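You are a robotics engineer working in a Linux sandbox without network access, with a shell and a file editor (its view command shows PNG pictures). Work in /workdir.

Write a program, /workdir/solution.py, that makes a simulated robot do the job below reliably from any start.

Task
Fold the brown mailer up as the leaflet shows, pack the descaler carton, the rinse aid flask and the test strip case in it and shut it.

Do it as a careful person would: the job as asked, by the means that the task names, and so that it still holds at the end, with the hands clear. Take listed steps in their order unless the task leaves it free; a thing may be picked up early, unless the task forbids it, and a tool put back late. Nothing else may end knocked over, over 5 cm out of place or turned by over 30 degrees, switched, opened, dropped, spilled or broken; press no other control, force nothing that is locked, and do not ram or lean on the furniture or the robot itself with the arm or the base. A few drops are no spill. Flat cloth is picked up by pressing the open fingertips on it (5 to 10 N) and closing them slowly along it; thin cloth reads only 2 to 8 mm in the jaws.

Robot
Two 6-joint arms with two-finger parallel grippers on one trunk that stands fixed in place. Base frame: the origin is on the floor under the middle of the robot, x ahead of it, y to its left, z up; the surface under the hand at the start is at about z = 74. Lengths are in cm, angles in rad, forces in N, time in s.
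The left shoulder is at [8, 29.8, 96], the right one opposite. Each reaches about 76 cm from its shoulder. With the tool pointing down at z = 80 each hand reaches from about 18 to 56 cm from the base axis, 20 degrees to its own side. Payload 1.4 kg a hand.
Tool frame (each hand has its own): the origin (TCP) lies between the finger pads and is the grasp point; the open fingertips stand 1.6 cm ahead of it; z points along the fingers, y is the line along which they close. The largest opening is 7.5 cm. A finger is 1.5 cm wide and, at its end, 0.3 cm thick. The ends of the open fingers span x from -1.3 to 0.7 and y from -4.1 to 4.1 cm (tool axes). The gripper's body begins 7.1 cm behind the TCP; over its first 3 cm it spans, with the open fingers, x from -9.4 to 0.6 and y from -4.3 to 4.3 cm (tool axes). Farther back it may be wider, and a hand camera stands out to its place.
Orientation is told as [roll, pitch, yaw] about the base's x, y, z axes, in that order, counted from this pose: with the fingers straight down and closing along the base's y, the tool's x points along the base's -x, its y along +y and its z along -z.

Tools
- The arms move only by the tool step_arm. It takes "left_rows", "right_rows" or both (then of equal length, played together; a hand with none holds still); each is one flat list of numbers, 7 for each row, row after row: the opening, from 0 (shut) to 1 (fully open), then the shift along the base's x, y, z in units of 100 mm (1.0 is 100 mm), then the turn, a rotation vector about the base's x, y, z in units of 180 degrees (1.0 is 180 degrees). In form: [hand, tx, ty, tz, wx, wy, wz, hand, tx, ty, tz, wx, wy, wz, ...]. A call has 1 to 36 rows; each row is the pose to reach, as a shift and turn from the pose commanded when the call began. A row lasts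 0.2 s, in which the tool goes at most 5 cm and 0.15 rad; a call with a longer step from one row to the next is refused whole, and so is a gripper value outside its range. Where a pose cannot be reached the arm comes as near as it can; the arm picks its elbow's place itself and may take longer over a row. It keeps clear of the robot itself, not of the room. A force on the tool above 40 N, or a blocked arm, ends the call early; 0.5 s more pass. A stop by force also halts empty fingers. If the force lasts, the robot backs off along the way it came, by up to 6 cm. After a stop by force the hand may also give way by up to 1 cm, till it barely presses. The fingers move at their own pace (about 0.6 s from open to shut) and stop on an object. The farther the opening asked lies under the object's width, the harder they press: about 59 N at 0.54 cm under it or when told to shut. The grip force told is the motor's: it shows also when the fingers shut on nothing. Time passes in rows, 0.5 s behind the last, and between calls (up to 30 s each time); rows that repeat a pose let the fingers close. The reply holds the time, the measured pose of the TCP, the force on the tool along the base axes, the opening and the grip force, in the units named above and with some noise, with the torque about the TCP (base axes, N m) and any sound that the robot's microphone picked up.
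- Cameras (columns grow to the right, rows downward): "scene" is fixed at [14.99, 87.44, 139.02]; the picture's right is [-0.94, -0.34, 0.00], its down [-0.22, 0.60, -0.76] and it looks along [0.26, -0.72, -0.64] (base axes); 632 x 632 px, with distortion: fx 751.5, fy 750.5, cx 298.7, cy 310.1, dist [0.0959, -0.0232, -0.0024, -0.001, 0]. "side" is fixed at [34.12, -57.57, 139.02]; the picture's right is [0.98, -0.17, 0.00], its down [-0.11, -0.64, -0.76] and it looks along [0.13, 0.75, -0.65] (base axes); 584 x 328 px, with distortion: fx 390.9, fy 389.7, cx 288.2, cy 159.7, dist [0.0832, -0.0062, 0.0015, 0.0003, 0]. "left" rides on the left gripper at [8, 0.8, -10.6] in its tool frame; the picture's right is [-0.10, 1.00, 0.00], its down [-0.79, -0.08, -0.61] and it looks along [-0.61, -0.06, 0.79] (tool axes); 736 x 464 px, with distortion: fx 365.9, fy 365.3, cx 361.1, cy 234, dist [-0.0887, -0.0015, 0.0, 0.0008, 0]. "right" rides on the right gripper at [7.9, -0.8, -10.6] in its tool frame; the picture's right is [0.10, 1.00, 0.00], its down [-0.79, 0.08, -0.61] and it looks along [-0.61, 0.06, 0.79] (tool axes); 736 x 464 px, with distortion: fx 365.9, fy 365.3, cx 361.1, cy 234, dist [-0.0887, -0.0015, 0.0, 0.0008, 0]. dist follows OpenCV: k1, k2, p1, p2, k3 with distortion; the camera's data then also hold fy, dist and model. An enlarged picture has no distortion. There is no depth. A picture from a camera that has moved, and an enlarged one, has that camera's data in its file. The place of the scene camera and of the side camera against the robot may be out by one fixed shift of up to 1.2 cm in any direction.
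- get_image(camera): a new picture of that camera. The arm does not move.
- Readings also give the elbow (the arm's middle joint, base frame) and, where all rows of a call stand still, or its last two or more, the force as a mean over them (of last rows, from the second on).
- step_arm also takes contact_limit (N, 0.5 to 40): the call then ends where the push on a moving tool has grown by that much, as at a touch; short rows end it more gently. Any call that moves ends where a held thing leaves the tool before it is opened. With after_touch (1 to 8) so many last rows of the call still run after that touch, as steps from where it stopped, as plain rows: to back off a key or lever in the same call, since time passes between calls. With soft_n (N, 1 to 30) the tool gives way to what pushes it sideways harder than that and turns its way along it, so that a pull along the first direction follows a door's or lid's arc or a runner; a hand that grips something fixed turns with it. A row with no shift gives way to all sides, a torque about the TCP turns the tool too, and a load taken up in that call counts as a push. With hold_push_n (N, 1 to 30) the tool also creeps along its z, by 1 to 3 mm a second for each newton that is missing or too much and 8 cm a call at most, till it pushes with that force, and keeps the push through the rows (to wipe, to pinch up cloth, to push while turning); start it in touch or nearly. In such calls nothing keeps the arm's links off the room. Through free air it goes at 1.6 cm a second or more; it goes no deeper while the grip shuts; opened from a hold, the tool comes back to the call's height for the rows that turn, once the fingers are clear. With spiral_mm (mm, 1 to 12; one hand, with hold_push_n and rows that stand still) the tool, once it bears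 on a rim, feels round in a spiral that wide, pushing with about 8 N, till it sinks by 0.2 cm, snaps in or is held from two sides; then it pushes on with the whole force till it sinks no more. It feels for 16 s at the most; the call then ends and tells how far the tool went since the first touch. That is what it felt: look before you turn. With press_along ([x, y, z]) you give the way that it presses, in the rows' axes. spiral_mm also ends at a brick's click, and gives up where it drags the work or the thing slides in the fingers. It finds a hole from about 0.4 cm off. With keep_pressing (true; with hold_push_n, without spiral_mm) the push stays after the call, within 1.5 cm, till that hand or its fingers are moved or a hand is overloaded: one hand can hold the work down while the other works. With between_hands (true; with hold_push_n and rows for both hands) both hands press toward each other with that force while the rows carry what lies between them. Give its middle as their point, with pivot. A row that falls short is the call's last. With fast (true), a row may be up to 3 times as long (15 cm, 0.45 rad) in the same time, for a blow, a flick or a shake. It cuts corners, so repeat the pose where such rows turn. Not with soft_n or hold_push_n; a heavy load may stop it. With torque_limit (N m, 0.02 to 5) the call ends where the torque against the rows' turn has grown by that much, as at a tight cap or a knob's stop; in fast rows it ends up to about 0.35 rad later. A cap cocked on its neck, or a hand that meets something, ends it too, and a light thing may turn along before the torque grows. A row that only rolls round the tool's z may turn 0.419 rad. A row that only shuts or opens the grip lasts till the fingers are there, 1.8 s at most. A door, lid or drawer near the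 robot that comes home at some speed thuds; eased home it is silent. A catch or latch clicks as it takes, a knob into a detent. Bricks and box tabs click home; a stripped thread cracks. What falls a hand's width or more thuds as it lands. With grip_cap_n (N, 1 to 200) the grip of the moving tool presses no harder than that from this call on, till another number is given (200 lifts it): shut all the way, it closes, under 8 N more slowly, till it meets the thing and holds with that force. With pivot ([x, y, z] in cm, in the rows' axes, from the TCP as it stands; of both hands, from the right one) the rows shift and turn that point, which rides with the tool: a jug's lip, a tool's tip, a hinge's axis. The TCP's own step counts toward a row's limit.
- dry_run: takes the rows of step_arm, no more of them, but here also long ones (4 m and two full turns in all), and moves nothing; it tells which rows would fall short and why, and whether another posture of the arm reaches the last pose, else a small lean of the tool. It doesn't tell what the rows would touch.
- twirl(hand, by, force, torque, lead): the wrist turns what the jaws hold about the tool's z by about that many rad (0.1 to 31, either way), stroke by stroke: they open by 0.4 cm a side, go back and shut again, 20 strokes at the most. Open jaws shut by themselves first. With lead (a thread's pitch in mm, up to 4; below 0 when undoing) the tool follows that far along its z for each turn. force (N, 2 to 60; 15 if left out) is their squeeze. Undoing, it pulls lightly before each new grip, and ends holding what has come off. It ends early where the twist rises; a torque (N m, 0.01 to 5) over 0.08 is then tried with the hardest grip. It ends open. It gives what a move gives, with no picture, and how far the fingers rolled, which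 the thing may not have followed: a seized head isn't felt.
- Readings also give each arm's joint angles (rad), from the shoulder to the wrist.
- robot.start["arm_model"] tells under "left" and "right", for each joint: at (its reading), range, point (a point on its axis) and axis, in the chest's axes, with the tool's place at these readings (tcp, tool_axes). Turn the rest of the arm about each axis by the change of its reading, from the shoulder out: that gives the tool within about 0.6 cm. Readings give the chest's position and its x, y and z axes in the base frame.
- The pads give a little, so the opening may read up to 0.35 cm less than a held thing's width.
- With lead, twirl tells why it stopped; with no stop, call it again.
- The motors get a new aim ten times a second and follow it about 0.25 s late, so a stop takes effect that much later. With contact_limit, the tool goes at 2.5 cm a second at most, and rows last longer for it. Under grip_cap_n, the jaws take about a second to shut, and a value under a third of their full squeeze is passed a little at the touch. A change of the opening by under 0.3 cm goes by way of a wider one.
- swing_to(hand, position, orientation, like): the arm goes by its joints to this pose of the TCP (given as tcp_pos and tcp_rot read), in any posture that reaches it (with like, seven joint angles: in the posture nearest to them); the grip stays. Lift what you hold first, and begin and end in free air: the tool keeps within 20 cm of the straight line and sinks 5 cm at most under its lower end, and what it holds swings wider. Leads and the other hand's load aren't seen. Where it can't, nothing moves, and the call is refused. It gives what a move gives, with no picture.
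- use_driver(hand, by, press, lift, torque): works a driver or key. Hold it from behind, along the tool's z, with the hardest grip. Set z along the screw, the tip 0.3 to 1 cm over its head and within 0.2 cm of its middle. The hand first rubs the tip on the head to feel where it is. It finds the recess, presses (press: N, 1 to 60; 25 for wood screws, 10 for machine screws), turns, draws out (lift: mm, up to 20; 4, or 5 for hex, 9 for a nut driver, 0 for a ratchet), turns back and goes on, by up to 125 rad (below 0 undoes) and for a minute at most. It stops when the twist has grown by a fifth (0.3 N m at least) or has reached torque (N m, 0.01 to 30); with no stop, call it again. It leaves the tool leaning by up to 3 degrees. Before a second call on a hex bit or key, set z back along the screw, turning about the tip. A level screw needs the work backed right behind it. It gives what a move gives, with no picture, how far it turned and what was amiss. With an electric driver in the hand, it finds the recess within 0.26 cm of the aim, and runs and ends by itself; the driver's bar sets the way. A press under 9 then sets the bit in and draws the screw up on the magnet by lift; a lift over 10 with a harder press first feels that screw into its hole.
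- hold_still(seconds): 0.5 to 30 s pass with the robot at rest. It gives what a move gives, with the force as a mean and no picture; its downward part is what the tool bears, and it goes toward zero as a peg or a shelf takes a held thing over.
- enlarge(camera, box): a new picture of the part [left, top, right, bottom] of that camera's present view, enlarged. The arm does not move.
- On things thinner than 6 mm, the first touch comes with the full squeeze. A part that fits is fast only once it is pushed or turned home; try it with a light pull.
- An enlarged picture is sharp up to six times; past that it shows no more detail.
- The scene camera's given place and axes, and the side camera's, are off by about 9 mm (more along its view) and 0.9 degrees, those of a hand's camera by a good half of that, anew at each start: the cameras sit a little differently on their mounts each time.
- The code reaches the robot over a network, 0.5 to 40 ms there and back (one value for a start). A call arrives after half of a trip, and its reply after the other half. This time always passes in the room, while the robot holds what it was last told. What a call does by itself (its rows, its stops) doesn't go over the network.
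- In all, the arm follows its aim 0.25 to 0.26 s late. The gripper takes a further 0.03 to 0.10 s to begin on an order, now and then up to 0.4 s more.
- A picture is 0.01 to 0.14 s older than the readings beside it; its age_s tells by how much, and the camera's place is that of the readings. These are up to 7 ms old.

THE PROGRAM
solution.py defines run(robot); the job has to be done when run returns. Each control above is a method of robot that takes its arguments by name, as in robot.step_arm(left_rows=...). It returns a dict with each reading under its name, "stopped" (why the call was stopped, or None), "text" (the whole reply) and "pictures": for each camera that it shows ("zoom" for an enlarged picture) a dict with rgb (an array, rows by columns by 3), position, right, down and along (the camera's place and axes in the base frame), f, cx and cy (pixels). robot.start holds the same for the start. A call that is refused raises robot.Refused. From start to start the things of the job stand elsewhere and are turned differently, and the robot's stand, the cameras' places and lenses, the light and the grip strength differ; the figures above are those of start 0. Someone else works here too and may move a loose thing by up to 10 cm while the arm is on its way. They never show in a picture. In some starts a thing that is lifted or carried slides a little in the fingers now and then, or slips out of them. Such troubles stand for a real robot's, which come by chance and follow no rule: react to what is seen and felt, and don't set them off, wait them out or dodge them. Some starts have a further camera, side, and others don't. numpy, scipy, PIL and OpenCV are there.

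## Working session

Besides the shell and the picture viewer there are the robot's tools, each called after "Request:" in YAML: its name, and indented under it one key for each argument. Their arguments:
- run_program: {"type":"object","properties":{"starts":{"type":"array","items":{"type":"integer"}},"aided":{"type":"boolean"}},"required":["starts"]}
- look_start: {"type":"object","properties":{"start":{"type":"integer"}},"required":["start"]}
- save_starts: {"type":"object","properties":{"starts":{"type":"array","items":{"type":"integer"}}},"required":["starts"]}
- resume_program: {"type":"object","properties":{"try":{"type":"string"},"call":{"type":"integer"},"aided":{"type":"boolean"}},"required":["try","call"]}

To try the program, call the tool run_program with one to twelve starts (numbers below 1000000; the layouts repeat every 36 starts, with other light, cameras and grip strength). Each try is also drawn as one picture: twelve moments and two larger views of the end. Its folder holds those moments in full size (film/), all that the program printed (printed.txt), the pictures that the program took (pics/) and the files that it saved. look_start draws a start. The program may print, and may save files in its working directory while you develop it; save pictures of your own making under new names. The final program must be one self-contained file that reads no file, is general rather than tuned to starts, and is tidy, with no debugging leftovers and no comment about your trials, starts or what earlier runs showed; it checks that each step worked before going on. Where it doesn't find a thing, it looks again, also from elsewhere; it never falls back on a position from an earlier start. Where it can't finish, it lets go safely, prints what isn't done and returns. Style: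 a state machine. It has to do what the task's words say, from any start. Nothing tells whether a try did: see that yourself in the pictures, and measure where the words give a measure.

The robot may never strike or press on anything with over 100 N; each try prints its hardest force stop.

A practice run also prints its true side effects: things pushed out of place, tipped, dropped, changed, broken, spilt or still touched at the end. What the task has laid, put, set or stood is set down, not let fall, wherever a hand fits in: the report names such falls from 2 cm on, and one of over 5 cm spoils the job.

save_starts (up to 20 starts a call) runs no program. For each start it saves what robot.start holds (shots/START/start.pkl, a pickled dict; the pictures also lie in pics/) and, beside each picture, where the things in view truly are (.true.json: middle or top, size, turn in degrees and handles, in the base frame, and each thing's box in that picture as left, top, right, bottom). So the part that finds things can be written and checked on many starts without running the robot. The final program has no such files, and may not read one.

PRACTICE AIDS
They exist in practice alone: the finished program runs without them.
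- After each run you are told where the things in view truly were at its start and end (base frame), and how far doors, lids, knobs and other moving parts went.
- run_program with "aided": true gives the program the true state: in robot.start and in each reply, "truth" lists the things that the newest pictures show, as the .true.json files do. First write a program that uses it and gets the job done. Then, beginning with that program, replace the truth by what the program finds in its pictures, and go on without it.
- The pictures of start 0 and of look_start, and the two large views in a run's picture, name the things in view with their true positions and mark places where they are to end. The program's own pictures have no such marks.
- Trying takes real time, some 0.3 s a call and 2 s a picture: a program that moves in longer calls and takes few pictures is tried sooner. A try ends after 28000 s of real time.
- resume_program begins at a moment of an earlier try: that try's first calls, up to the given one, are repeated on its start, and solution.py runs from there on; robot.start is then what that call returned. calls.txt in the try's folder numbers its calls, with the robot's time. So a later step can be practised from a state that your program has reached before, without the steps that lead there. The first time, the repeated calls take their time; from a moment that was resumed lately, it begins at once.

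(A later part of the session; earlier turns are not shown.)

```bash
cd /workdir; ls; wc -l src/* dev/*.py sim/*.py | tail -100; cat src/a_geo.py
```

```text
data
dev
pics
runs
shots
sim
solution.py
src
start0
view
   283 src/a_geo.py
   138 src/b_kin.py
   415 src/c_eye.py
   111 src/d_cal.py
   195 src/e_arm.py
   236 src/f_moves.py
   199 dev/base.py
    12 dev/draw.py
    32 dev/e1.py
    10 dev/e10.py
    19 dev/e11.py
    12 dev/e12.py
     8 dev/e13.py
    27 dev/e14.py
     7 dev/e15.py
    27 dev/e16.py
     7 dev/e17.py
    16 dev/e18.py
    11 dev/e19.py
    22 dev/e2.py
    16 dev/e20.py
     8 dev/e21.py
     9 dev/e22.py
    21 dev/e23.py
    28 dev/e24.py
    26 dev/e25.py
    23 dev/e26.py
    20 dev/e27.py
    48 dev/e28.py
    10 dev/e29.py
    27 dev/e3.py
    14 dev/e30.py
     8 dev/e31.py
    33 dev/e32.py
    26 dev/e33.py
     9 dev/e34.py
    30 dev/e4.py
    18 dev/e5.py
     9 dev/e6.py
     7 dev/e7.py
    13 dev/e8.py
    25 dev/e9.py
     9 dev/f1.py
    19 dev/kin.py
    11 dev/ld.py
     6 dev/mk.py
    21 dev/mont.py
    52 dev/p1.py
    93 dev/p2.py
    95 dev/p3.py
    63 dev/p4.py
   148 dev/p5.py
    12 dev/survey.py
    13 dev/t.py
    19 dev/tap.py
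    79 dev/v1.py
    41 sim/cal.py
    21 sim/fing.py
    10 sim/go.py
    11 sim/lay.py
    72 sim/model.py
    72 sim/model_old.py
    16 sim/outline.py
   146 sim/robot.py
    13 sim/t1.py
    11 sim/t10.py
    14 sim/t11.py
     6 sim/t12.py
     6 sim/t2.py
    13 sim/t3.py
    37 sim/t4.py
    15 sim/t5.py
     7 sim/t6.py
    16 sim/t7.py
     6 sim/t8.py
     9 sim/t9.py
    13 sim/top.py
  3410 total
"""Folds the flat mailer, packs the three items and shuts the lid.

The program is a state machine (class Job).  Each state looks at the mailer with
a hand camera, does one fold, looks again and names the state that comes next.

Lengths are in cm, forces in N, torques in N m.  Joint angles are in rad, all
other angles in degrees.  The mailer's own frame has its origin on the table under
the middle of the base panel, x toward the right wall and y toward the lid.
"""
import re
from itertools import product

import cv2
import numpy as np
from scipy.optimize import least_squares
from scipy.spatial.transform import Rotation

# ------------------------------------------------------------------ geometry

DEG = np.pi / 180
TABLE = 74.0
X, Y, Z = np.eye(3)
DOWN = np.diag([-1.0, 1.0, -1.0])


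class Setback(Exception):
    """A step did not go as planned; the state machine looks again and carries on."""


def vec(*values):
    return np.array(values, float)


def norm(v):
    return float(np.linalg.norm(v))


def sin(angle):
    return np.sin(angle * DEG)


def cos(angle):
    return np.cos(angle * DEG)


def wrap(angle):
    return (angle + 180) % 360 - 180


def cross(a, b):
    return vec(a[1] * b[2] - a[2] * b[1], a[2] * b[0] - a[0] * b[2], a[0] * b[1] - a[1] * b[0])


def turn(axis, angle=1.0):
    """The matrix of a turn by angle * |axis| degrees about the axis."""
    return cv2.Rodrigues(np.asarray(axis, float) * (angle * DEG))[0]


def turn_of(matrix):
    """A matrix's turn as a vector in degrees."""
    return Rotation.from_matrix(matrix).as_rotvec() / DEG


def way(outward, angle):
    """The direction that rises by the angle from a level one."""
    return outward * cos(angle) + Z * sin(angle)


def aim(fingers, tail):
    """Tool axes with z along `fingers` and the gripper's long side (-x) toward `tail`."""
    z = fingers / norm(fingers)
    x = z * (tail @ z) - tail
    x = x / norm(x)
    return np.array([x, cross(z, x), z]).T


class Pose:
    """A hand's place, its axes, its opening, and the force and torque it is to exert."""

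    def __init__(self, place, axes, width=0.0, force=(0, 0, 0), torque=(0, 0, 0)):
        self.place = np.asarray(place, float)
        self.axes = axes
        self.width = width
        self.force = np.asarray(force, float)
        self.torque = np.asarray(torque, float)

    def opened(self, width):
        return Pose(self.place, self.axes, width, self.force, self.torque)

    def loaded(self, force=(0, 0, 0), at=None, torque=(0, 0, 0)):
        lever = np.zeros(3) if at is None else (at - self.place) / 100
        return Pose(self.place, self.axes, self.width, force, cross(lever, force) + torque)

    def shifted(self, by):
        return Pose(self.place + by, self.axes, self.width)

    def raised(self, by):
        return self.shifted(by * Z)

    def drawn(self, by):
        return self.shifted(-by * self.axes[:, 2])

    def turned(self, matrix, about=0.0, shift=0.0):
        place = about + matrix @ (self.place - about) + shift
        return Pose(place, matrix @ self.axes, self.width, matrix @ self.force, matrix @ self.torque)

    def toward(self, other, part):
        def mix(a, b):
            return a + (b - a) * part
        axes = turn(turn_of(other.axes @ self.axes.T), part) @ self.axes
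        return Pose(mix(self.place, other.place), axes, mix(self.width, other.width),
                    mix(self.force, other.force), mix(self.torque, other.torque))


def tips_at(point, fingers, tail, width=0.0, force=(0, 0, 0), jaw=None, lean=0.0):
    """The pose that puts the fingertips at a point.

    With `jaw`, the tip of the finger on that side goes there.  `lean` lifts the
    gripper's long side, so that the tips rest on their other corner.
    """
    axes = aim(fingers, tail) @ turn(Y, -lean)
    side = 0.0 if jaw is None else np.sign(axes[:, 1] @ jaw) * width / 2
    tip = vec(0.6 * min(1.0, max(-1.0, lean / 8)), side, 1.6)
    return Pose(point - axes @ tip, axes, width).loaded(force, at=point)


class Frame:
    """A place on the table and a turn about the vertical."""

    def __init__(self, x, y, yaw):
        self.origin = vec(x, y, TABLE)
        self.yaw = wrap(yaw)
        self.axes = turn(Z, yaw)

    def points(self, local):
        return self.origin + np.asarray(local, float) @ self.axes.T

    def local(self, points):
        return (points - self.origin) @ self.axes

    def pose(self, local):
        return local.turned(self.axes, shift=self.origin)

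    def poses(self, path):
        return [self.pose(local) for local in path]

    def local_pose(self, pose):
        return pose.turned(self.axes.T, self.origin, -self.origin)

    def toward(self, other, part):
        x, y, _ = self.origin + (other.origin - self.origin) * part
        return Frame(x, y, self.yaw + wrap(other.yaw - self.yaw) * part)


# -------------------------------------------------------------------- mailer

HANDS = ('left', 'right')
OTHER = {'left': 'right', 'right': 'left'}
SIGN = {'left': -1, 'right': 1}
CARD = 0.3
WALL = 6.91
HALF_DEPTH = 5.39
LID_DEPTH = 10.46


def flipped(outline, sx=1, sy=1):
    points = [(sx * x, sy * y) for x, y in outline]
    return points if sx * sy > 0 else points[::-1]


def symmetric(outline):
    return outline + flipped(outline, -1)


def blank_panels():
    """Each panel's parent, a point on its crease, the crease's axis and its flat outline."""
    ear = [(9.49, 5.68), (14.2, 5.68), (14.62, 6.08), (14.62, 10.5), (12.1, 11.95), (9.49, 12.18)]
    wing = [(8.72, 12.57), (9.9, 12.7), (11.0, 13.1), (12.9, 14.6), (14.7, 16.85), (14.72, 19.9), (8.72, 22.05)]
    outer = [(9.82, -5.5), (16.73, -5.5), (16.73, 5.5), (9.82, 5.5)]
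    top = [(16.73, -5.13), (17.41, -5.13), (17.41, 5.13), (16.73, 5.13)]
    inner = [(17.41, -5.13), (24.3, -4.82), (24.3, 4.82), (17.41, 5.13)]
    panels = {
        'base': (None, 0 * X, X, symmetric([(9.82, -5.39), (9.82, 5.39)])),
        'front': ('base', -5.39 * Y, -X, symmetric([(9.49, -12.3), (9.49, -5.39)])),
        'back': ('base', 5.39 * Y, X, symmetric([(9.49, 5.39), (9.49, 12.3)])),
        'lid': ('back', 12.3 * Y, X, symmetric([(8.72, 12.3), (8.72, 22.76)])),
        'tuck': ('lid', 22.76 * Y, X, symmetric([(8.35, 22.76), (8.35, 26.6), (7.6, 28.3), (5.9, 29.0)])),
    }
    for side, k in SIGN.items():
        panels[side + ' front ear'] = ('front', k * 9.49 * X, -k * Y, flipped(ear, k, -1))
        panels[side + ' back ear'] = ('back', k * 9.49 * X, -k * Y, flipped(ear, k))
        panels[side + ' wing'] = ('lid', k * 8.72 * X, -k * Y, flipped(wing, k))
        panels[side + ' outer'] = ('base', k * 9.82 * X, -k * Y, flipped(outer, k))
        panels[side + ' top'] = (side + ' outer', k * 16.73 * X, -k * Y, flipped(top, k))
        panels[side + ' inner'] = (side + ' top', k * 17.41 * X, -k * Y, flipped(inner, k))
    return panels


PANELS = blank_panels()
NAMES = list(PANELS)
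INDEX = {name: i for i, name in enumerate(NAMES)}
PARENT = [INDEX.get(panel[0], -1) for panel in PANELS.values()]
OUTLINES = [np.array(panel[3]) for panel in PANELS.values()]


def panel_borders():
    """For each panel, rows (a, b, c) such that a x + b y + c is the distance outside a border."""
    borders = np.tile(vec(0, 0, -99), (len(NAMES), 8, 1))
    for i, outline in enumerate(OUTLINES):
        along = np.roll(outline, -1, axis=0) - outline
        outward = along[:, ::-1] * (1, -1) / np.linalg.norm(along, axis=1)[:, None]
        borders[i, :len(outline)] = np.c_[outward, -(outward * outline).sum(1)]
    return borders


def panel_lineage():
    """Entry [i, j] is true where panel i turns with the crease of panel j."""
    lineage = np.eye(len(NAMES), dtype=bool)
    for i in range(1, len(NAMES)):
        lineage[i] |= lineage[PARENT[i]]
    return lineage


BORDERS = panel_borders()
LINEAGE = panel_lineage()


class Mailer:
    """The mailer's place and the angle of each crease, with its panels in the base frame."""

    def __init__(self, frame, angles=None):
        self.frame = frame
        self.angles = np.zeros(len(NAMES)) if angles is None else np.array(angles, float)
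        self.axes = np.empty((len(NAMES), 3, 3))
        self.origins = np.empty((len(NAMES), 3))
        self.axes[0], self.origins[0] = frame.axes, frame.origin + CARD / 2 * Z
        for i in range(1, len(NAMES)):
            _, pivot, axis, _ = PANELS[NAMES[i]]
            fold = turn(axis, self.angles[i])
            self.axes[i] = self.axes[PARENT[i]] @ fold
            self.origins[i] = self.origins[PARENT[i]] + self.axes[PARENT[i]] @ (pivot - fold @ pivot)

    def __getitem__(self, name):
        return self.angles[INDEX[name]]

    def folded(self, changes):
        angles = self.angles.copy()
        for name, angle in changes.items():
            angles[INDEX[name]] = angle
        return Mailer(self.frame, angles)

    def moved(self, frame):
        return Mailer(frame, self.angles)

    def corners(self, i):
        return self.origins[i] + OUTLINES[i] @ self.axes[i, :, :2].T

    def in_panels(self, points):
        """The points in each panel's own axes: panels by points by 3."""
        return (points[None] - self.origins[:, None]) @ self.axes

    def distances(self, points):
        """The distance of each point from each panel."""
        local = self.in_panels(points)
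        return np.hypot(np.maximum(outside_borders(local), 0), local[..., 2]) - CARD / 2

    def room(self, body, skip=()):
        """The clearance of balls (x, y, z, radius) from the panels that stand up from the table."""
        standing = [i for i, name in enumerate(NAMES) if name not in skip and self.corners(i)[:, 2].max() > TABLE + 2]
        return (self.distances(body[:, :3])[standing] - body[:, 3]).min(initial=9.0) if standing else 9.0

    def hides(self, eye, points):
        """Whether a panel lies between the eye and each point."""
        start, end = self.in_panels(eye[None]), self.in_panels(points)
        through = (start[..., 2] * end[..., 2] < 0) & (np.abs(end[..., 2]) > CARD * 0.6)
        part = start[..., 2] / np.where(through, start[..., 2] - end[..., 2], 1.0)
        return (through & (outside_borders(start + (end - start) * part[..., None]) < 0.1)).any(0)


def outside_borders(local):
    return (local[..., :2] @ BORDERS[..., :2].transpose(0, 2, 1) + BORDERS[:, None, :, 2]).max(-1)
```

```bash
cd /workdir; cat src/b_kin.py src/e_arm.py
```

```text
# ---------------------------------------------------------------- kinematics

LOWER = vec(-2.58, -1.53, 0.04, -1.535, 0.04, -2.058)
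UPPER = vec(3.01, 2.05, 3.05, 1.535, 3.10, 2.058)
UPPER_ARM, FOREARM, WRIST = 26.4, np.hypot(24.5, 6.0), 7.4
ELBOW_SET = np.arctan2(6.0, 24.5)
WRIST_TO_TCP = vec(4.4, 0, 16.63)
STIFFNESS = vec(80, 80, 80, 10, 10, 10)
FULL_WIDTH = 7.5


def arm_base(hand):
    return vec(6, -30 * SIGN[hand], 96)


def wrist_axes(swing, pitch, tilt):
    return turn(Z, swing / DEG) @ turn(Y, pitch / DEG) @ turn(X, tilt / DEG) @ DOWN


def joints_for(hand, pose):
    """The six joint angles that give the pose, or None if it is too far away."""
    k = SIGN[hand]
    wrist = pose.place - pose.axes @ WRIST_TO_TCP - arm_base(hand)
    swing = np.arctan2(wrist[1], wrist[0])
    ahead, fingers = vec(np.cos(swing), np.sin(swing), 0), pose.axes[:, 2]
    tilt = np.arcsin(max(-1.0, min(1.0, ahead[0] * fingers[1] - ahead[1] * fingers[0])))
    pitch = np.arctan2(-(fingers @ ahead), -fingers[2])
    out = np.hypot(wrist[0], wrist[1]) - 2 + WRIST * np.sin(pitch)
    up = wrist[2] + WRIST * np.cos(pitch)
    span = np.hypot(out, up)
    spread = (span ** 2 + UPPER_ARM ** 2 - FOREARM ** 2) / (2 * span * UPPER_ARM)
    if abs(spread) > 1:
        return None
    shoulder = np.arctan2(out, up) - np.arccos(spread)
    forearm = np.arctan2(out - UPPER_ARM * np.sin(shoulder), up - UPPER_ARM * np.cos(shoulder))
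    elbow = (forearm + ELBOW_SET - shoulder) % (2 * np.pi)
    roll = wrist_axes(swing, pitch, tilt).T @ pose.axes[:, 0]
    return vec(k * swing, shoulder, elbow, pitch + np.pi - shoulder - elbow,
               np.pi / 2 - k * tilt, k * np.arctan2(roll[1], roll[0]))


def arm_points(hand, q):
    """Shoulder, elbow, end of the forearm and wrist, and a function for directions in the arm's plane."""
    ahead = vec(np.cos(q[0]), SIGN[hand] * np.sin(q[0]), 0)

    def direction(angle):
        return ahead * np.sin(angle) + Z * np.cos(angle)

    shoulder = arm_base(hand) + 2 * ahead
    elbow = shoulder + UPPER_ARM * direction(q[1])
    fore = elbow + FOREARM * direction(q[1] + q[2] - ELBOW_SET)
    return shoulder, elbow, fore, fore + WRIST * direction(q[1] + q[2] + q[3]), direction


def pose_at(hand, q, width=0.0):
    k = SIGN[hand]
    axes = wrist_axes(k * q[0], q[1] + q[2] + q[3] - np.pi, k * (np.pi / 2 - q[4])) @ turn(Z, k * q[5] / DEG)
    return Pose(arm_points(hand, q)[3] + axes @ WRIST_TO_TCP, axes, width)


def joint_torques(hand, q, pose):
    """The joint torques that exert the pose's force and torque."""
    k = SIGN[hand]
    shoulder, elbow, fore, wrist, direction = arm_points(hand, q)
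    across = cross(Z, direction(np.pi / 2))
    tilt_axis = -k * direction(q[1] + q[2] + q[3] - np.pi / 2)
    joints = ((arm_base(hand), k * Z), (shoulder, across), (elbow, across), (fore, across),
              (wrist, tilt_axis), (wrist, k * pose.axes[:, 2]))
    return vec(*(axis @ (cross((pose.place - point) / 100, pose.force) + pose.torque) for point, axis in joints))


def joint_room(q):
    """How far the joints are from their limits, and the arm from being stretched out."""
    if q is None:
        return -9.0
    return min((q - LOWER).min(), (UPPER - q).min(), (q[2] - ELBOW_SET - 0.3) / 2)


FINGER_BALLS = np.array([(-0.2, 0.2, 0.7, 0.9), (-1.2, 0.3, -1.7, 1.8), (-1.4, 0.9, -4.6, 2.2),
                         (-5, 0.7, -5, 1.8), (-8, 0.3, -6, 1.5)])
BODY_BALLS = np.array([(x, y, -8, 2.0) for x in (-1, -7.8) for y in (-2.8, 0, 2.8)]
                      + [(-4.4, y, -8.8, 2.2) for y in (-3.4, 3.4)]
                      + [(-4.4, 0, z, 3.3) for z in (-11.5, -15.5, -19)]
                      + [(1, 0, -13, 1), (4.5, 0, -12.5, 1), (8.5, 0, -11.3, 1.9)])
FINGERS = 2 * len(FINGER_BALLS)


def balls(hand, pose, q=None):
    """Rows (x, y, z, radius) of balls that fill the fingers, the hand and the arm."""
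    q = joints_for(hand, pose) if q is None else q
    finger = FINGER_BALLS + (0, pose.width / 2, 0, 0)
    tool = np.vstack([finger, finger * (1, -1, 1, 1), BODY_BALLS])
    tool[:, :3] = pose.place + tool[:, :3] @ pose.axes.T
    shoulder, elbow, fore, wrist, direction = arm_points(hand, q)
    knee = elbow + 6 * direction(q[1] + q[2] - np.pi / 2)
    arm = [(*(wrist + 4.5 * direction(q[1] + q[2] + q[3] - np.pi / 2)), 3.8), (*fore, 4.6)]
    arm += [(*(knee + (fore - knee) * part), 4.0) for part in (0.82, 0.65, 0.45, 0.25, 0.05)]
    arm += [(*(shoulder + (elbow - shoulder) * part), 4.6) for part in (1.0, 0.75, 0.5)]
    return np.vstack([tool, arm])


def gap(these, those):
    apart = np.linalg.norm(these[:, None, :3] - those[None, :, :3], axis=2)
    return (apart - these[:, None, 3] - those[None, :, 3]).min()


def platform_room(body):
    low = body[:-3]
    return (np.hypot(np.maximum(low[:, 0] - 15, 0), np.maximum(low[:, 2] - 89, 0)) - low[:, 3]).min()


def table_room(body):
    return (body[FINGERS:, 2] - body[FINGERS:, 3]).min() - TABLE


def ease(hand, path):
    """How easily the hand follows the path (it can if above 0), and the balls that it sweeps."""
    worst, swept = 1.0, []
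    for pose in path:
        q = joints_for(hand, pose)
        worst = min(worst, (joint_room(q) - 0.03) / 0.25)
        if worst < 0:
            return worst - 1, None
        swept.append(balls(hand, pose, q))
        worst = min(worst, (min(platform_room(swept[-1]), table_room(swept[-1])) - 0.8) / 3)
        if norm(pose.force) > 5:
            ordered = np.clip(q + joint_torques(hand, q, pose) / STIFFNESS, LOWER, UPPER)
            worst = min(worst, (platform_room(balls(hand, pose_at(hand, ordered, pose.width), ordered)) - 0.5) / 2)
    return worst, np.vstack(swept)


def joint_path(hand, start, goal):
    """The poses on the way from one pose to another when all joints move evenly."""
    first, last = joints_for(hand, start), joints_for(hand, goal)
    count = int(max(np.abs(last - first).max() / 0.11, norm(goal.place - start.place) / 3.5)) + 1
    return [pose_at(hand, first + (last - first) * (i + 1) / count, goal.width) for i in range(count)]


# ---------------------------------------------------------------------- arms

FRICTION = vec(0.25, 1.3, 0.9, 0.9, 0.6, 0.6) * DEG
NEAR_ENOUGH = vec(0.06, 0.08, 0.08, 0.15, 0.15, 0.4) * DEG
LARGEST_BIAS = vec(2, 2, 2, 5, 5, 3) * DEG
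FULL_GRIP = 200


def rows_between(start, end, step, swing):
    """The number of rows in which no row moves more than `step`, turns more than `swing` or adds over 4 N."""
    needs = (norm(end.place - start.place) / step, norm(turn_of(end.axes @ start.axes.T)) / swing,
             norm(end.force - start.force) / 4)
    return max(1, int(np.ceil(max(needs) - 1e-6)))


def subdivided(starts, paths, step, swing):
    """The hands' paths, cut into rows that are played together."""
    rows, last = {hand: [] for hand in paths}, dict(starts)
    for poses in zip(*paths.values()):
        count = max(rows_between(last[hand], pose, step, swing) for hand, pose in zip(paths, poses))
        for hand, pose in zip(paths, poses):
            rows[hand] += [last[hand].toward(pose, (i + 1) / count) for i in range(count)]
            last[hand] = pose
    return rows


class Arm:
    """Turns the poses that a hand is to take into orders that allow for its soft, rubbing joints."""

    def __init__(self, hand):
        self.hand = hand
        self.goal = self.told = None
        self.cap = FULL_GRIP
        self.lag = np.array([-FRICTION, FRICTION])
        self.heading, self.bias = np.zeros(6), np.zeros(6)

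    def order(self, offsets):
        q = joints_for(self.hand, self.goal)
        q = q + joint_torques(self.hand, q, self.goal) / STIFFNESS + self.bias - offsets
        q += self.lag.mean(0) + (self.lag[1] - self.lag[0]) / 2 * self.heading
        return pose_at(self.hand, np.clip(q, LOWER + 0.003, UPPER - 0.003), self.goal.width)

    def advance(self, pose, offsets):
        moved = joints_for(self.hand, pose) - joints_for(self.hand, self.goal)
        self.heading = np.clip(self.heading + np.clip(moved / (0.15 * DEG), -1, 1), -1, 1)
        self.goal = pose
        return self.order(offsets)

    def learn(self, before, after):
        """Notes how far each joint trails its order; `before` and `after` are readings around a free move."""
        trail = joints_for(self.hand, self.told) - after
        for j in np.flatnonzero((np.abs(self.heading) > 0.99) & (np.abs(trail) < 2.5 * DEG)):
            side, sign = int(self.heading[j] > 0), self.heading[j]
            if (after[j] - before[j]) * sign > 0.1 * DEG or (trail[j] - self.lag[side, j]) * sign > 0:
                self.lag[side, j] += 0.6 * (trail[j] - self.lag[side, j])


class Arms:
    """Both arms and the cameras, in true coordinates."""

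    def __init__(self, robot):
        self.robot = robot
        self.reading = robot.start
        self.calibration = Calibration()
        self.arm = {hand: Arm(hand) for hand in HANDS}
        self.clicks, self.slipped = 0, False

    def read_joints(self, hand):
        return np.delete(self.reading[hand + '_joint angles'], 2)

    def joints(self, hand):
        return self.read_joints(hand) + self.calibration.offsets[hand]

    def width(self, hand):
        return self.reading[hand + '_gripper_width']

    def pose(self, hand):
        return pose_at(hand, self.joints(hand), self.width(hand))

    def goal(self, hand):
        return self.arm[hand].goal

    def error(self, hand):
        return self.goal(hand).place - self.pose(hand).place

    def call(self, control, **arguments):
        try:
            self.reading = getattr(self.robot, control)(**arguments)
        except self.robot.Refused as refusal:
            raise Setback(f'a call was refused: {refusal}') from refusal
        self.clicks += self.reading['text'].count('click')

    def wait(self, seconds):
        self.call('hold_still', seconds=seconds)

    def told_as_read(self, hand, width):
        axes = Rotation.from_euler('xyz', self.reading[hand + '_tcp_rot']).as_matrix() @ DOWN
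        self.arm[hand].told = Pose(self.reading[hand + '_tcp_pos'], axes, width)

    def relax(self, hand):
        """Makes the pose that the hand is in its goal, without load."""
        arm = self.arm[hand]
        q = np.clip(self.joints(hand), LOWER + 0.01, UPPER - 0.01)
        arm.goal = pose_at(hand, q, arm.told.width)
        arm.heading, arm.bias = np.zeros(6), np.zeros(6)

    def restart(self, hand):
        """Orders the arm to the pose that it reads, so that its order is known again."""
        told = self.arm[hand].told
        self.told_as_read(hand, min(self.width(hand), FULL_WIDTH) if told is None else told.width)
        self.call('swing_to', hand=hand, position=list(self.reading[hand + '_tcp_pos']),
                  orientation=list(self.reading[hand + '_tcp_rot']), like=list(self.reading[hand + '_joint angles']))
        self.relax(hand)

    def play(self, paths, step=2.5, swing=6.0, hold=0, free=False, cap=FULL_GRIP):
        """Moves the hands along their paths; `hold` repeats the last row and `free` says that nothing is touched."""
        rows = subdivided({hand: self.goal(hand) for hand in paths}, paths, step, swing)
        if any(joint_room(joints_for(hand, pose)) < -0.03 for hand in rows for pose in rows[hand]):
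            raise Setback('a pose is out of reach')
        before = {hand: self.read_joints(hand) for hand in rows}
        for hand, poses in rows.items():
            rows[hand] = [self.arm[hand].advance(pose, self.calibration.offsets[hand]) for pose in poses]
            rows[hand] += rows[hand][-1:] * hold
        self.send(rows, cap)
        for hand in rows if free else ():
            self.arm[hand].learn(before[hand], self.read_joints(hand))

    def send(self, rows, cap):
        """Sends orders, and takes them up again where a call ends only because something left the fingers."""
        while any(rows.values()):
            rows = subdivided({hand: self.arm[hand].told for hand in rows}, rows, 4.8, 8.3)
            arguments = {} if all(self.arm[hand].cap == cap for hand in rows) else {'grip_cap_n': cap}
            for hand, poses in rows.items():
                told = self.arm[hand].told
                arguments[hand + '_rows'] = [float(value) for pose in poses[:36] for value in (
                    min(1.0, max(0.0, pose.width / FULL_WIDTH)), *((pose.place - told.place) / 10),
                    *(turn_of(pose.axes @ told.axes.T) / 180))]
            self.call('step_arm', **arguments)
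            for hand, poses in rows.items():
                self.arm[hand].told, self.arm[hand].cap = poses[:36][-1], cap
            done = self.after_stop(rows) if self.reading['stopped'] else 36
            if 'out of reach' in self.reading['text']:
                for hand in rows:
                    self.restart(hand)
                raise Setback('an arm fell short')
            rows = {hand: poses[done:] for hand, poses in rows.items()}

    def after_stop(self, rows):
        """A stop voids both arms' orders.  Returns the number of rows that need not be sent again."""
        stop = re.search(r'stopped in row (\d+).*left the tool', self.reading['text'])
        orders = {hand: arm.told for hand, arm in self.arm.items()}
        for hand in HANDS:
            self.told_as_read(hand, orders[hand].width)
        if not stop:
            for hand in HANDS:
                self.arm[hand].told.width = min(self.width(hand), FULL_WIDTH)
                self.relax(hand)
            raise Setback('an arm was stopped')
        self.slipped = True
        done = int(stop.group(1)) - 1
        for hand in HANDS:
            if hand in rows:
                self.arm[hand].told.width = rows[hand][done].width
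            else:
                self.send({hand: [orders[hand]]}, self.arm[hand].cap)
        return done

    def settle(self, hand, tolerance=0.15):
        """Brings a free hand to its goal against the joints' friction."""
        arm = self.arm[hand]
        for _ in range(4):
            if norm(self.error(hand)) < tolerance:
                break
            before = self.read_joints(hand)
            off = joints_for(hand, arm.goal) - self.joints(hand)
            arm.heading = np.where(np.abs(off) > NEAR_ENOUGH, np.sign(off), arm.heading / 2)
            self.send({hand: [arm.order(self.calibration.offsets[hand])] * 2}, arm.cap)
            arm.learn(before, self.read_joints(hand))

    def trim(self, hand, gain):
        """Allows in later orders for a part of what a loaded hand is off its goal."""
        arm = self.arm[hand]
        off = joints_for(hand, arm.goal) - self.joints(hand)
        arm.bias = np.clip(arm.bias + gain * off, -LARGEST_BIAS, LARGEST_BIAS)

    def view(self, camera, picture=None):
        """A camera's picture with its true pose and the robot masked."""
        view = View(picture or self.robot.get_image(camera=camera)['pictures'][camera])
        if camera in HANDS:
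            view.joints = self.read_joints(camera)
            view.place, view.axes = self.calibration.camera(camera, view.joints)
        view.mask_robot(camera, {hand: self.pose(hand) for hand in HANDS}, {hand: self.joints(hand) for hand in HANDS}, 4)
        return view
```

```bash
cd /workdir; cat src/f_moves.py
```

```text
# --------------------------------------------------------------------- moves
# A move is a dict of named paths in the mailer's frame.  It begins with 'over', a
# pose in free air from which the hand looks once more, and ends with 'leave'.
# k is +1 for the right side and -1 for the left.

# For each flap that is lifted from the table: a point on its crease, the way to its
# free edge, its length and the crease's stiffness in N m per rad.
FLAPS = {
    'front': (vec(0, -HALF_DEPTH, 0), -Y, WALL, 0.38),
    'right wing': (vec(8.72, 18.3, 0), X, 6.0, 0.19),
    'left wing': (vec(-8.72, 18.3, 0), -X, 6.0, 0.19),
    'right inner': (vec(17.41, 0, 0), X, 6.89, 0.2),
    'left inner': (vec(-17.41, 0, 0), -X, 6.89, 0.2),
}
SIDE_LEAN = 22


def key_poses(move):
    return [path[i] for path in move.values() for i in sorted({0, len(path) // 2, len(path) - 1})]


def crease_moment(stiffness, angle):
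    return stiffness * (0.47 * angle + 5) * DEG


def gazing(place, target):
    """The pose at a place from which the hand's camera has a clear view of a target."""
    axes = DOWN
    for _ in range(3):
        sight = target - (place + axes @ vec(8, 0, -10.6))
        axes = aim(sight, Z) @ turn(Y, 21)
    return Pose(place, axes, FULL_WIDTH)


def holding(spot, tail, lean, width=FULL_WIDTH, push=25):
    """Fingertips pin a flat panel to the table."""
    def at(up, force=0):
        return tips_at(vec(*spot, CARD + up), -Z, tail, width, -force * Z, lean=lean)

    return {'over': [at(9)], 'down': [at(0.8)], 'press': [at(0, 3), at(0, 3), at(0, push)], 'leave': [at(0), at(1.5), at(10)]}


def prying(flap, along, tail, lean, top):
    """One fingertip pins a flap near its crease and the other scrapes up to its edge; then the hand tips it up."""
    hinge, outward, length, _ = FLAPS[flap]
    inset = max(length + 0.7 - FULL_WIDTH, -0.5)
    wide = length + 0.7 - inset
    pin = hinge + along * cross(Z, outward) + inset * outward + CARD * Z

    def at(angle, width, up=0.0, push=0, on_edge=0.0):
        pose = tips_at(pin + up * Z, -way(outward, angle + 90), tail, width, -push * Z, -outward, lean)
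        pose.torque += cross(0.07 * outward, -on_edge * Z)
        return pose

    def pinched(angle, on_edge):
        span = length - inset * cos(angle)
        return at(angle, span, 0, 21, on_edge).opened(span - 1)

    return {'over': [at(-2, wide, 6)],
            'down': [at(-2, wide, 0.9)],
            'press': [at(-2, wide, 0, 3), at(-2.3, wide, 0, 21, 2)],
            'close': [pinched(-2.3, 2)],
            'lift': [pinched(angle, -angle / 20) for angle in np.linspace(0, top, 5)[1:]],
            'leave': [at(top, FULL_WIDTH, 0, 21), at(top, FULL_WIDTH, 0.3, 2), at(top - 4, FULL_WIDTH, 2),
                      at(top / 2, FULL_WIDTH, 6)]}


def wedging(flap, along, tail, lean, tilt, rest, top):
    """A finger goes under a flap's raised edge, lifts it and pushes it over to the angle `top`."""
    hinge, outward, length, stiffness = FLAPS[flap]
    shut = tilt > 22
    hinge = hinge + along * cross(Z, outward) + 0.3 * shut * outward
    radius, full, slope = length - 1.2, 0.0 if shut else FULL_WIDTH, 90 - tilt

    def on_face(angle, radius, width, force=(0, 0, 0)):
        point = hinge + radius * way(outward, angle) + CARD / 2 * (Z + way(outward, angle - 90) * min(1, angle / 60))
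        return tips_at(point, -way(outward, slope), tail, width, force, outward, lean)

    def at(angle):
        push = crease_moment(stiffness, angle) * 100 / (length if angle < slope else radius)
        inward = np.interp(angle, (30, 70, 100, 140), (5.5, 3, 2.5, 1))
        force = (push * way(outward, angle + 90) - inward * way(outward, angle)) * (angle > rest - 3)
        width = np.interp(angle, (20, 80), (full, 0.4 * full))
        if angle >= slope:
            return on_face(angle, radius, width, force)
        bite = np.interp(angle, (35, 70), (length * sin(10) - 0.3, 1.2))
        point = hinge + CARD / 2 * Z + length * way(outward, angle) - bite * way(outward, slope - 12 * shut)
        return tips_at(point, -way(outward, slope), tail, width, force, outward, lean)

    start = 10 if rest < 22 else rest
    beside = on_face(0, length + 1, full).raised(0.25 if tilt > 4 else 0.45) if rest < 22 else at(start).shifted(1.5 * outward)
    return {'over': [beside.raised(6)],
            'down': [beside],
            'meet': [at(start).loaded(), at(start)],
            'fold': [at(angle) for angle in np.linspace(start, top, int((top - start) / 11) + 2)[1:]],
            'back': [at(angle) for angle in np.linspace(top, 98, 4)[1:]] + [at(88).loaded()],
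            'leave': [at(88).drawn(6.5).opened(4.5)]}


def gripping(point, fingers, tail, lean, width=4.0):
    """The jaws come down on either side of a standing panel and shut on it."""
    grip = tips_at(point, fingers, tail, lean=lean)
    return {'over': [grip.drawn(6.5).opened(width)], 'down': [grip.opened(width)], 'shut': [grip],
            'leave': [grip, grip.opened(3), grip.opened(3), grip.drawn(6.5).opened(3)]}


def cranking(lean):
    """The hand carries the level lid up and forward by its right wing, which folds the back wall."""
    move = gripping(vec(8.72, 16.3, 2.0), -Z, Y, lean, 4.5)
    lid_crease = vec(0, HALF_DEPTH + WALL, CARD / 2)

    def at(wall, lid, down, effort):
        top = vec(0, HALF_DEPTH, CARD / 2) + WALL * way(Y, wall)
        pose = move['shut'][0].turned(turn(X, lid), lid_crease, top - lid_crease)
        force = 9.0 * effort * way(Y, wall + 90) - down * way(Y, wall)
        return pose.loaded(force, torque=cross((top - pose.place) * (0, 0.01, 0.01), force) - 0.29 * effort * X)

    last = at(92, 8, 0, 0)
    move.update(
        raise_wall=[at(*stage) for stage in ((15, 0, 0, 0.3), (30, 0, 0, 0.48), (50, 0, 0, 0.7), (70, 0, 2, 0.9),
                                             (90, 0, 4, 1), (100, 2, 6, 1), (110, 4, 9, 1))],
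        fold=[at(*stage) for stage in ((125, 7, 8, 1), (138, 10, 6, 1.05), (150, 14, 4, 1.1), (158, 18, 3, 1.15))],
        back=[at(*stage) for stage in ((140, 15, 5, 0.75), (122, 13, 5, 0.5), (106, 10, 4, 0.25), (92, 8, 2, 0))],
        leave=[last.opened(3.75), last.opened(3.75), last.drawn(7).opened(3.75)])
    return move


def ear_pose(k, j, wall, ear, width=0.0, radius=3.4, height=4.6, facing=None):
    """The jaws astride an ear from above; j is +1 for the back wall and -1 for the front."""
    up, inward = way(j * Y, wall), way(j * Y, wall + 90)

    def along(angle):
        return k * X * cos(angle) + inward * sin(angle)

    point = vec(k * 9.49, j * HALF_DEPTH, CARD / 2) + radius * along(ear) + height * up
    return tips_at(point, -up, -j * along(ear if facing is None else facing), width, lean=SIDE_LEAN * (j > 0))


def ear_twisting(k, j, wall, rest):
    """The hand grips an ear from above and turns it well past square."""
    top = 149 if j > 0 else 155
    start = max(rest, 0 if j > 0 else 22)

    def at(ear, effort):
        return ear_pose(k, j, 89, ear).loaded(torque=j * k * -effort * crease_moment(0.128, ear) * way(j * Y, 89))

    first = ear_pose(k, j, wall, rest, 3.4, 3.2, facing=start).shifted(0.2 * (j < 0) * (rest < 22) * -Y)
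    free = ear_pose(k, j, 89, 92, 1.9)
    return {'over': [first.raised(7)],
            'down': [first],
            'shut': [ear_pose(k, j, wall, start + 8, 2.25), ear_pose(k, j, wall, start + 8)],
            'fold': [at(ear, 1) for ear in np.linspace(start + 20, top, 12)],
            'back': [at(ear, (ear - 90) / 70) for ear in np.linspace(top, 92, 6)[1:]],
            'leave': [free, free, free.raised(7)]}


def propping(k, wall, ear):
    """The hand holds a back ear so that the back wall stands upright."""
    def at(wall, ear, width):
        return ear_pose(k, 1, wall, ear, width, height=4.4)

    return {'over': [at(wall, ear, 3).raised(7)], 'down': [at(wall, ear, 3)], 'shut': [at(wall, ear, 0)],
            'press': [at(91, 90, 0), at(92, 90, 0).loaded(-14 * Z)],
            'leave': [at(90, 90, 0), at(88, 90, 2.25), at(88, 90, 2.25), at(88, 90, 2.25).raised(8)]}


def wall_gripping(k, y, height, lean, push):
    """The hand grips a finished side wall and presses it to the table."""
    move = gripping(vec(k * 9.48, y, height), -Z, Y, lean, 3.0)
    grip = move['shut'][0]
    move['press'] = [grip.loaded(-push * Z, at=vec(k * 9.48, y, height))]
    return move


def fork(k, x, z, tilt, width, inward=0, down=0):
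    """The tip of the outer finger at (x, z), with the hand tilted outward, bearing on the side wall's top."""
    pose = tips_at(vec(k * x, -0.4, z), -way(k * X, 90 - tilt), Y, width, jaw=k * X, lean=SIDE_LEAN)
    return pose.loaded(vec(-k * inward, 0, -down), at=vec(k * 9.4, -0.4, 7))


def side_rolling(k):
    """The fingers lift a side wall by its edge, sweep it in over the ears and press its top down."""
    outward = k * X

    def at_edge(outer, inner, bite, preload):
        edge = (vec(k * 10.12, -0.4, CARD / 2) + WALL * way(outward, outer) + 0.68 * way(outward, outer + inner / 2)
                + 6.89 * way(outward, outer + inner) + CARD / 2 * way(outward, outer + inner - 90))
        force = 1.5 * way(outward, outer + inner + 90) - preload * way(outward, outer + inner / 2)
        return tips_at(edge - bite * way(outward, 70), -way(outward, 58), Y, 0, force, lean=SIDE_LEAN)

    def leading(x, z, inward=0, down=0):
        return fork(k, x + 3 * cos(45), z - 3 * sin(45), 45, 3, inward, down)

    start = tips_at(vec(k * 25.5, -0.4, 0.4), -way(outward, 58), Y, lean=SIDE_LEAN)
    return {'over': [start.raised(6)],
            'down': [start],
            'meet': [at_edge(0, 11, 0.9, 2.5)],
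            'lift': [at_edge(*stage) for stage in ((8, 18, 0.9, 3), (16, 24, 1.0, 2.5), (26, 30, 1.8, 2), (36, 36, 3.2, 1))],
            'open': [leading(18, 6.5), leading(17, 6.5)],
            'sweep': [leading(*stage) for stage in ((15, 7, 2, 0), (12, 8.5, 2.5, 0), (9.3, 8.6, 3, 1), (8.5, 8.3, 5, 4),
                                                    (7.9, 7.9, 4, 6))],
            'press': [fork(k, 10, z, 45, 3, 2, down) for z, down in ((5, 8), (4.2, 10), (3.5, 14), (3.4, 17))],
            'upright': [fork(k, 10, 3.6, 24, 3.2, 1, 2), fork(k, 10.6, 2.8, -8, 3.2)],
            'leave': [fork(k, 11, 2.4, 0, 2.8), fork(k, 11, 9.5, 0, 2.8)]}


def side_locking(k, push):
    """The jaws shut on a rolled side wall and slide down it till its tabs snap into the slots."""
    def at(x, z, down=0, width=0.0):
        return fork(k, x, z, -8, 1.6, 0, down).opened(width)

    return {'shut': [at(10.6, 2.8, 4)], 'loosen': [at(10.6, 2.6, 7)], 'slide': [at(10.7, 1.7, push)],
            'open': [at(10.7, 1.7, 0, width) for width in np.linspace(0.6, 2.3, 9)]}


def side_seating(k):
    """Shut fingertips press a side wall's top home."""
    def at(z, push=0):
        return tips_at(vec(k * 9.3, -0.4, z), -Z, Y, 0, -push * Z, lean=SIDE_LEAN)

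    return {'over': [at(10)], 'down': [at(8.2)], 'press': [at(7.5, 3), at(7.3, 17)], 'leave': [at(7.3), at(12)]}


def item_grip(name, end, lean, skew=0):
    """In an item's own frame, the jaws across its middle."""
    size = ITEMS[name][0]
    return tips_at(vec(0, 0, size[2] - 1.25), -Z, turn(Z, skew) @ X * end, size[1] - 1, lean=lean)


def dragging(name, toward, tail, slope):
    """In an item's own frame, two fingertips behind it to pull it in the given direction."""
    behind = np.abs(toward) @ ITEMS[name][0] / 2 + 1.3
    hook = tips_at(-behind * toward + 0.45 * Z, -way(toward, slope), tail, 3.5)
    return {'over': [hook.raised(7)], 'down': [hook]}
```

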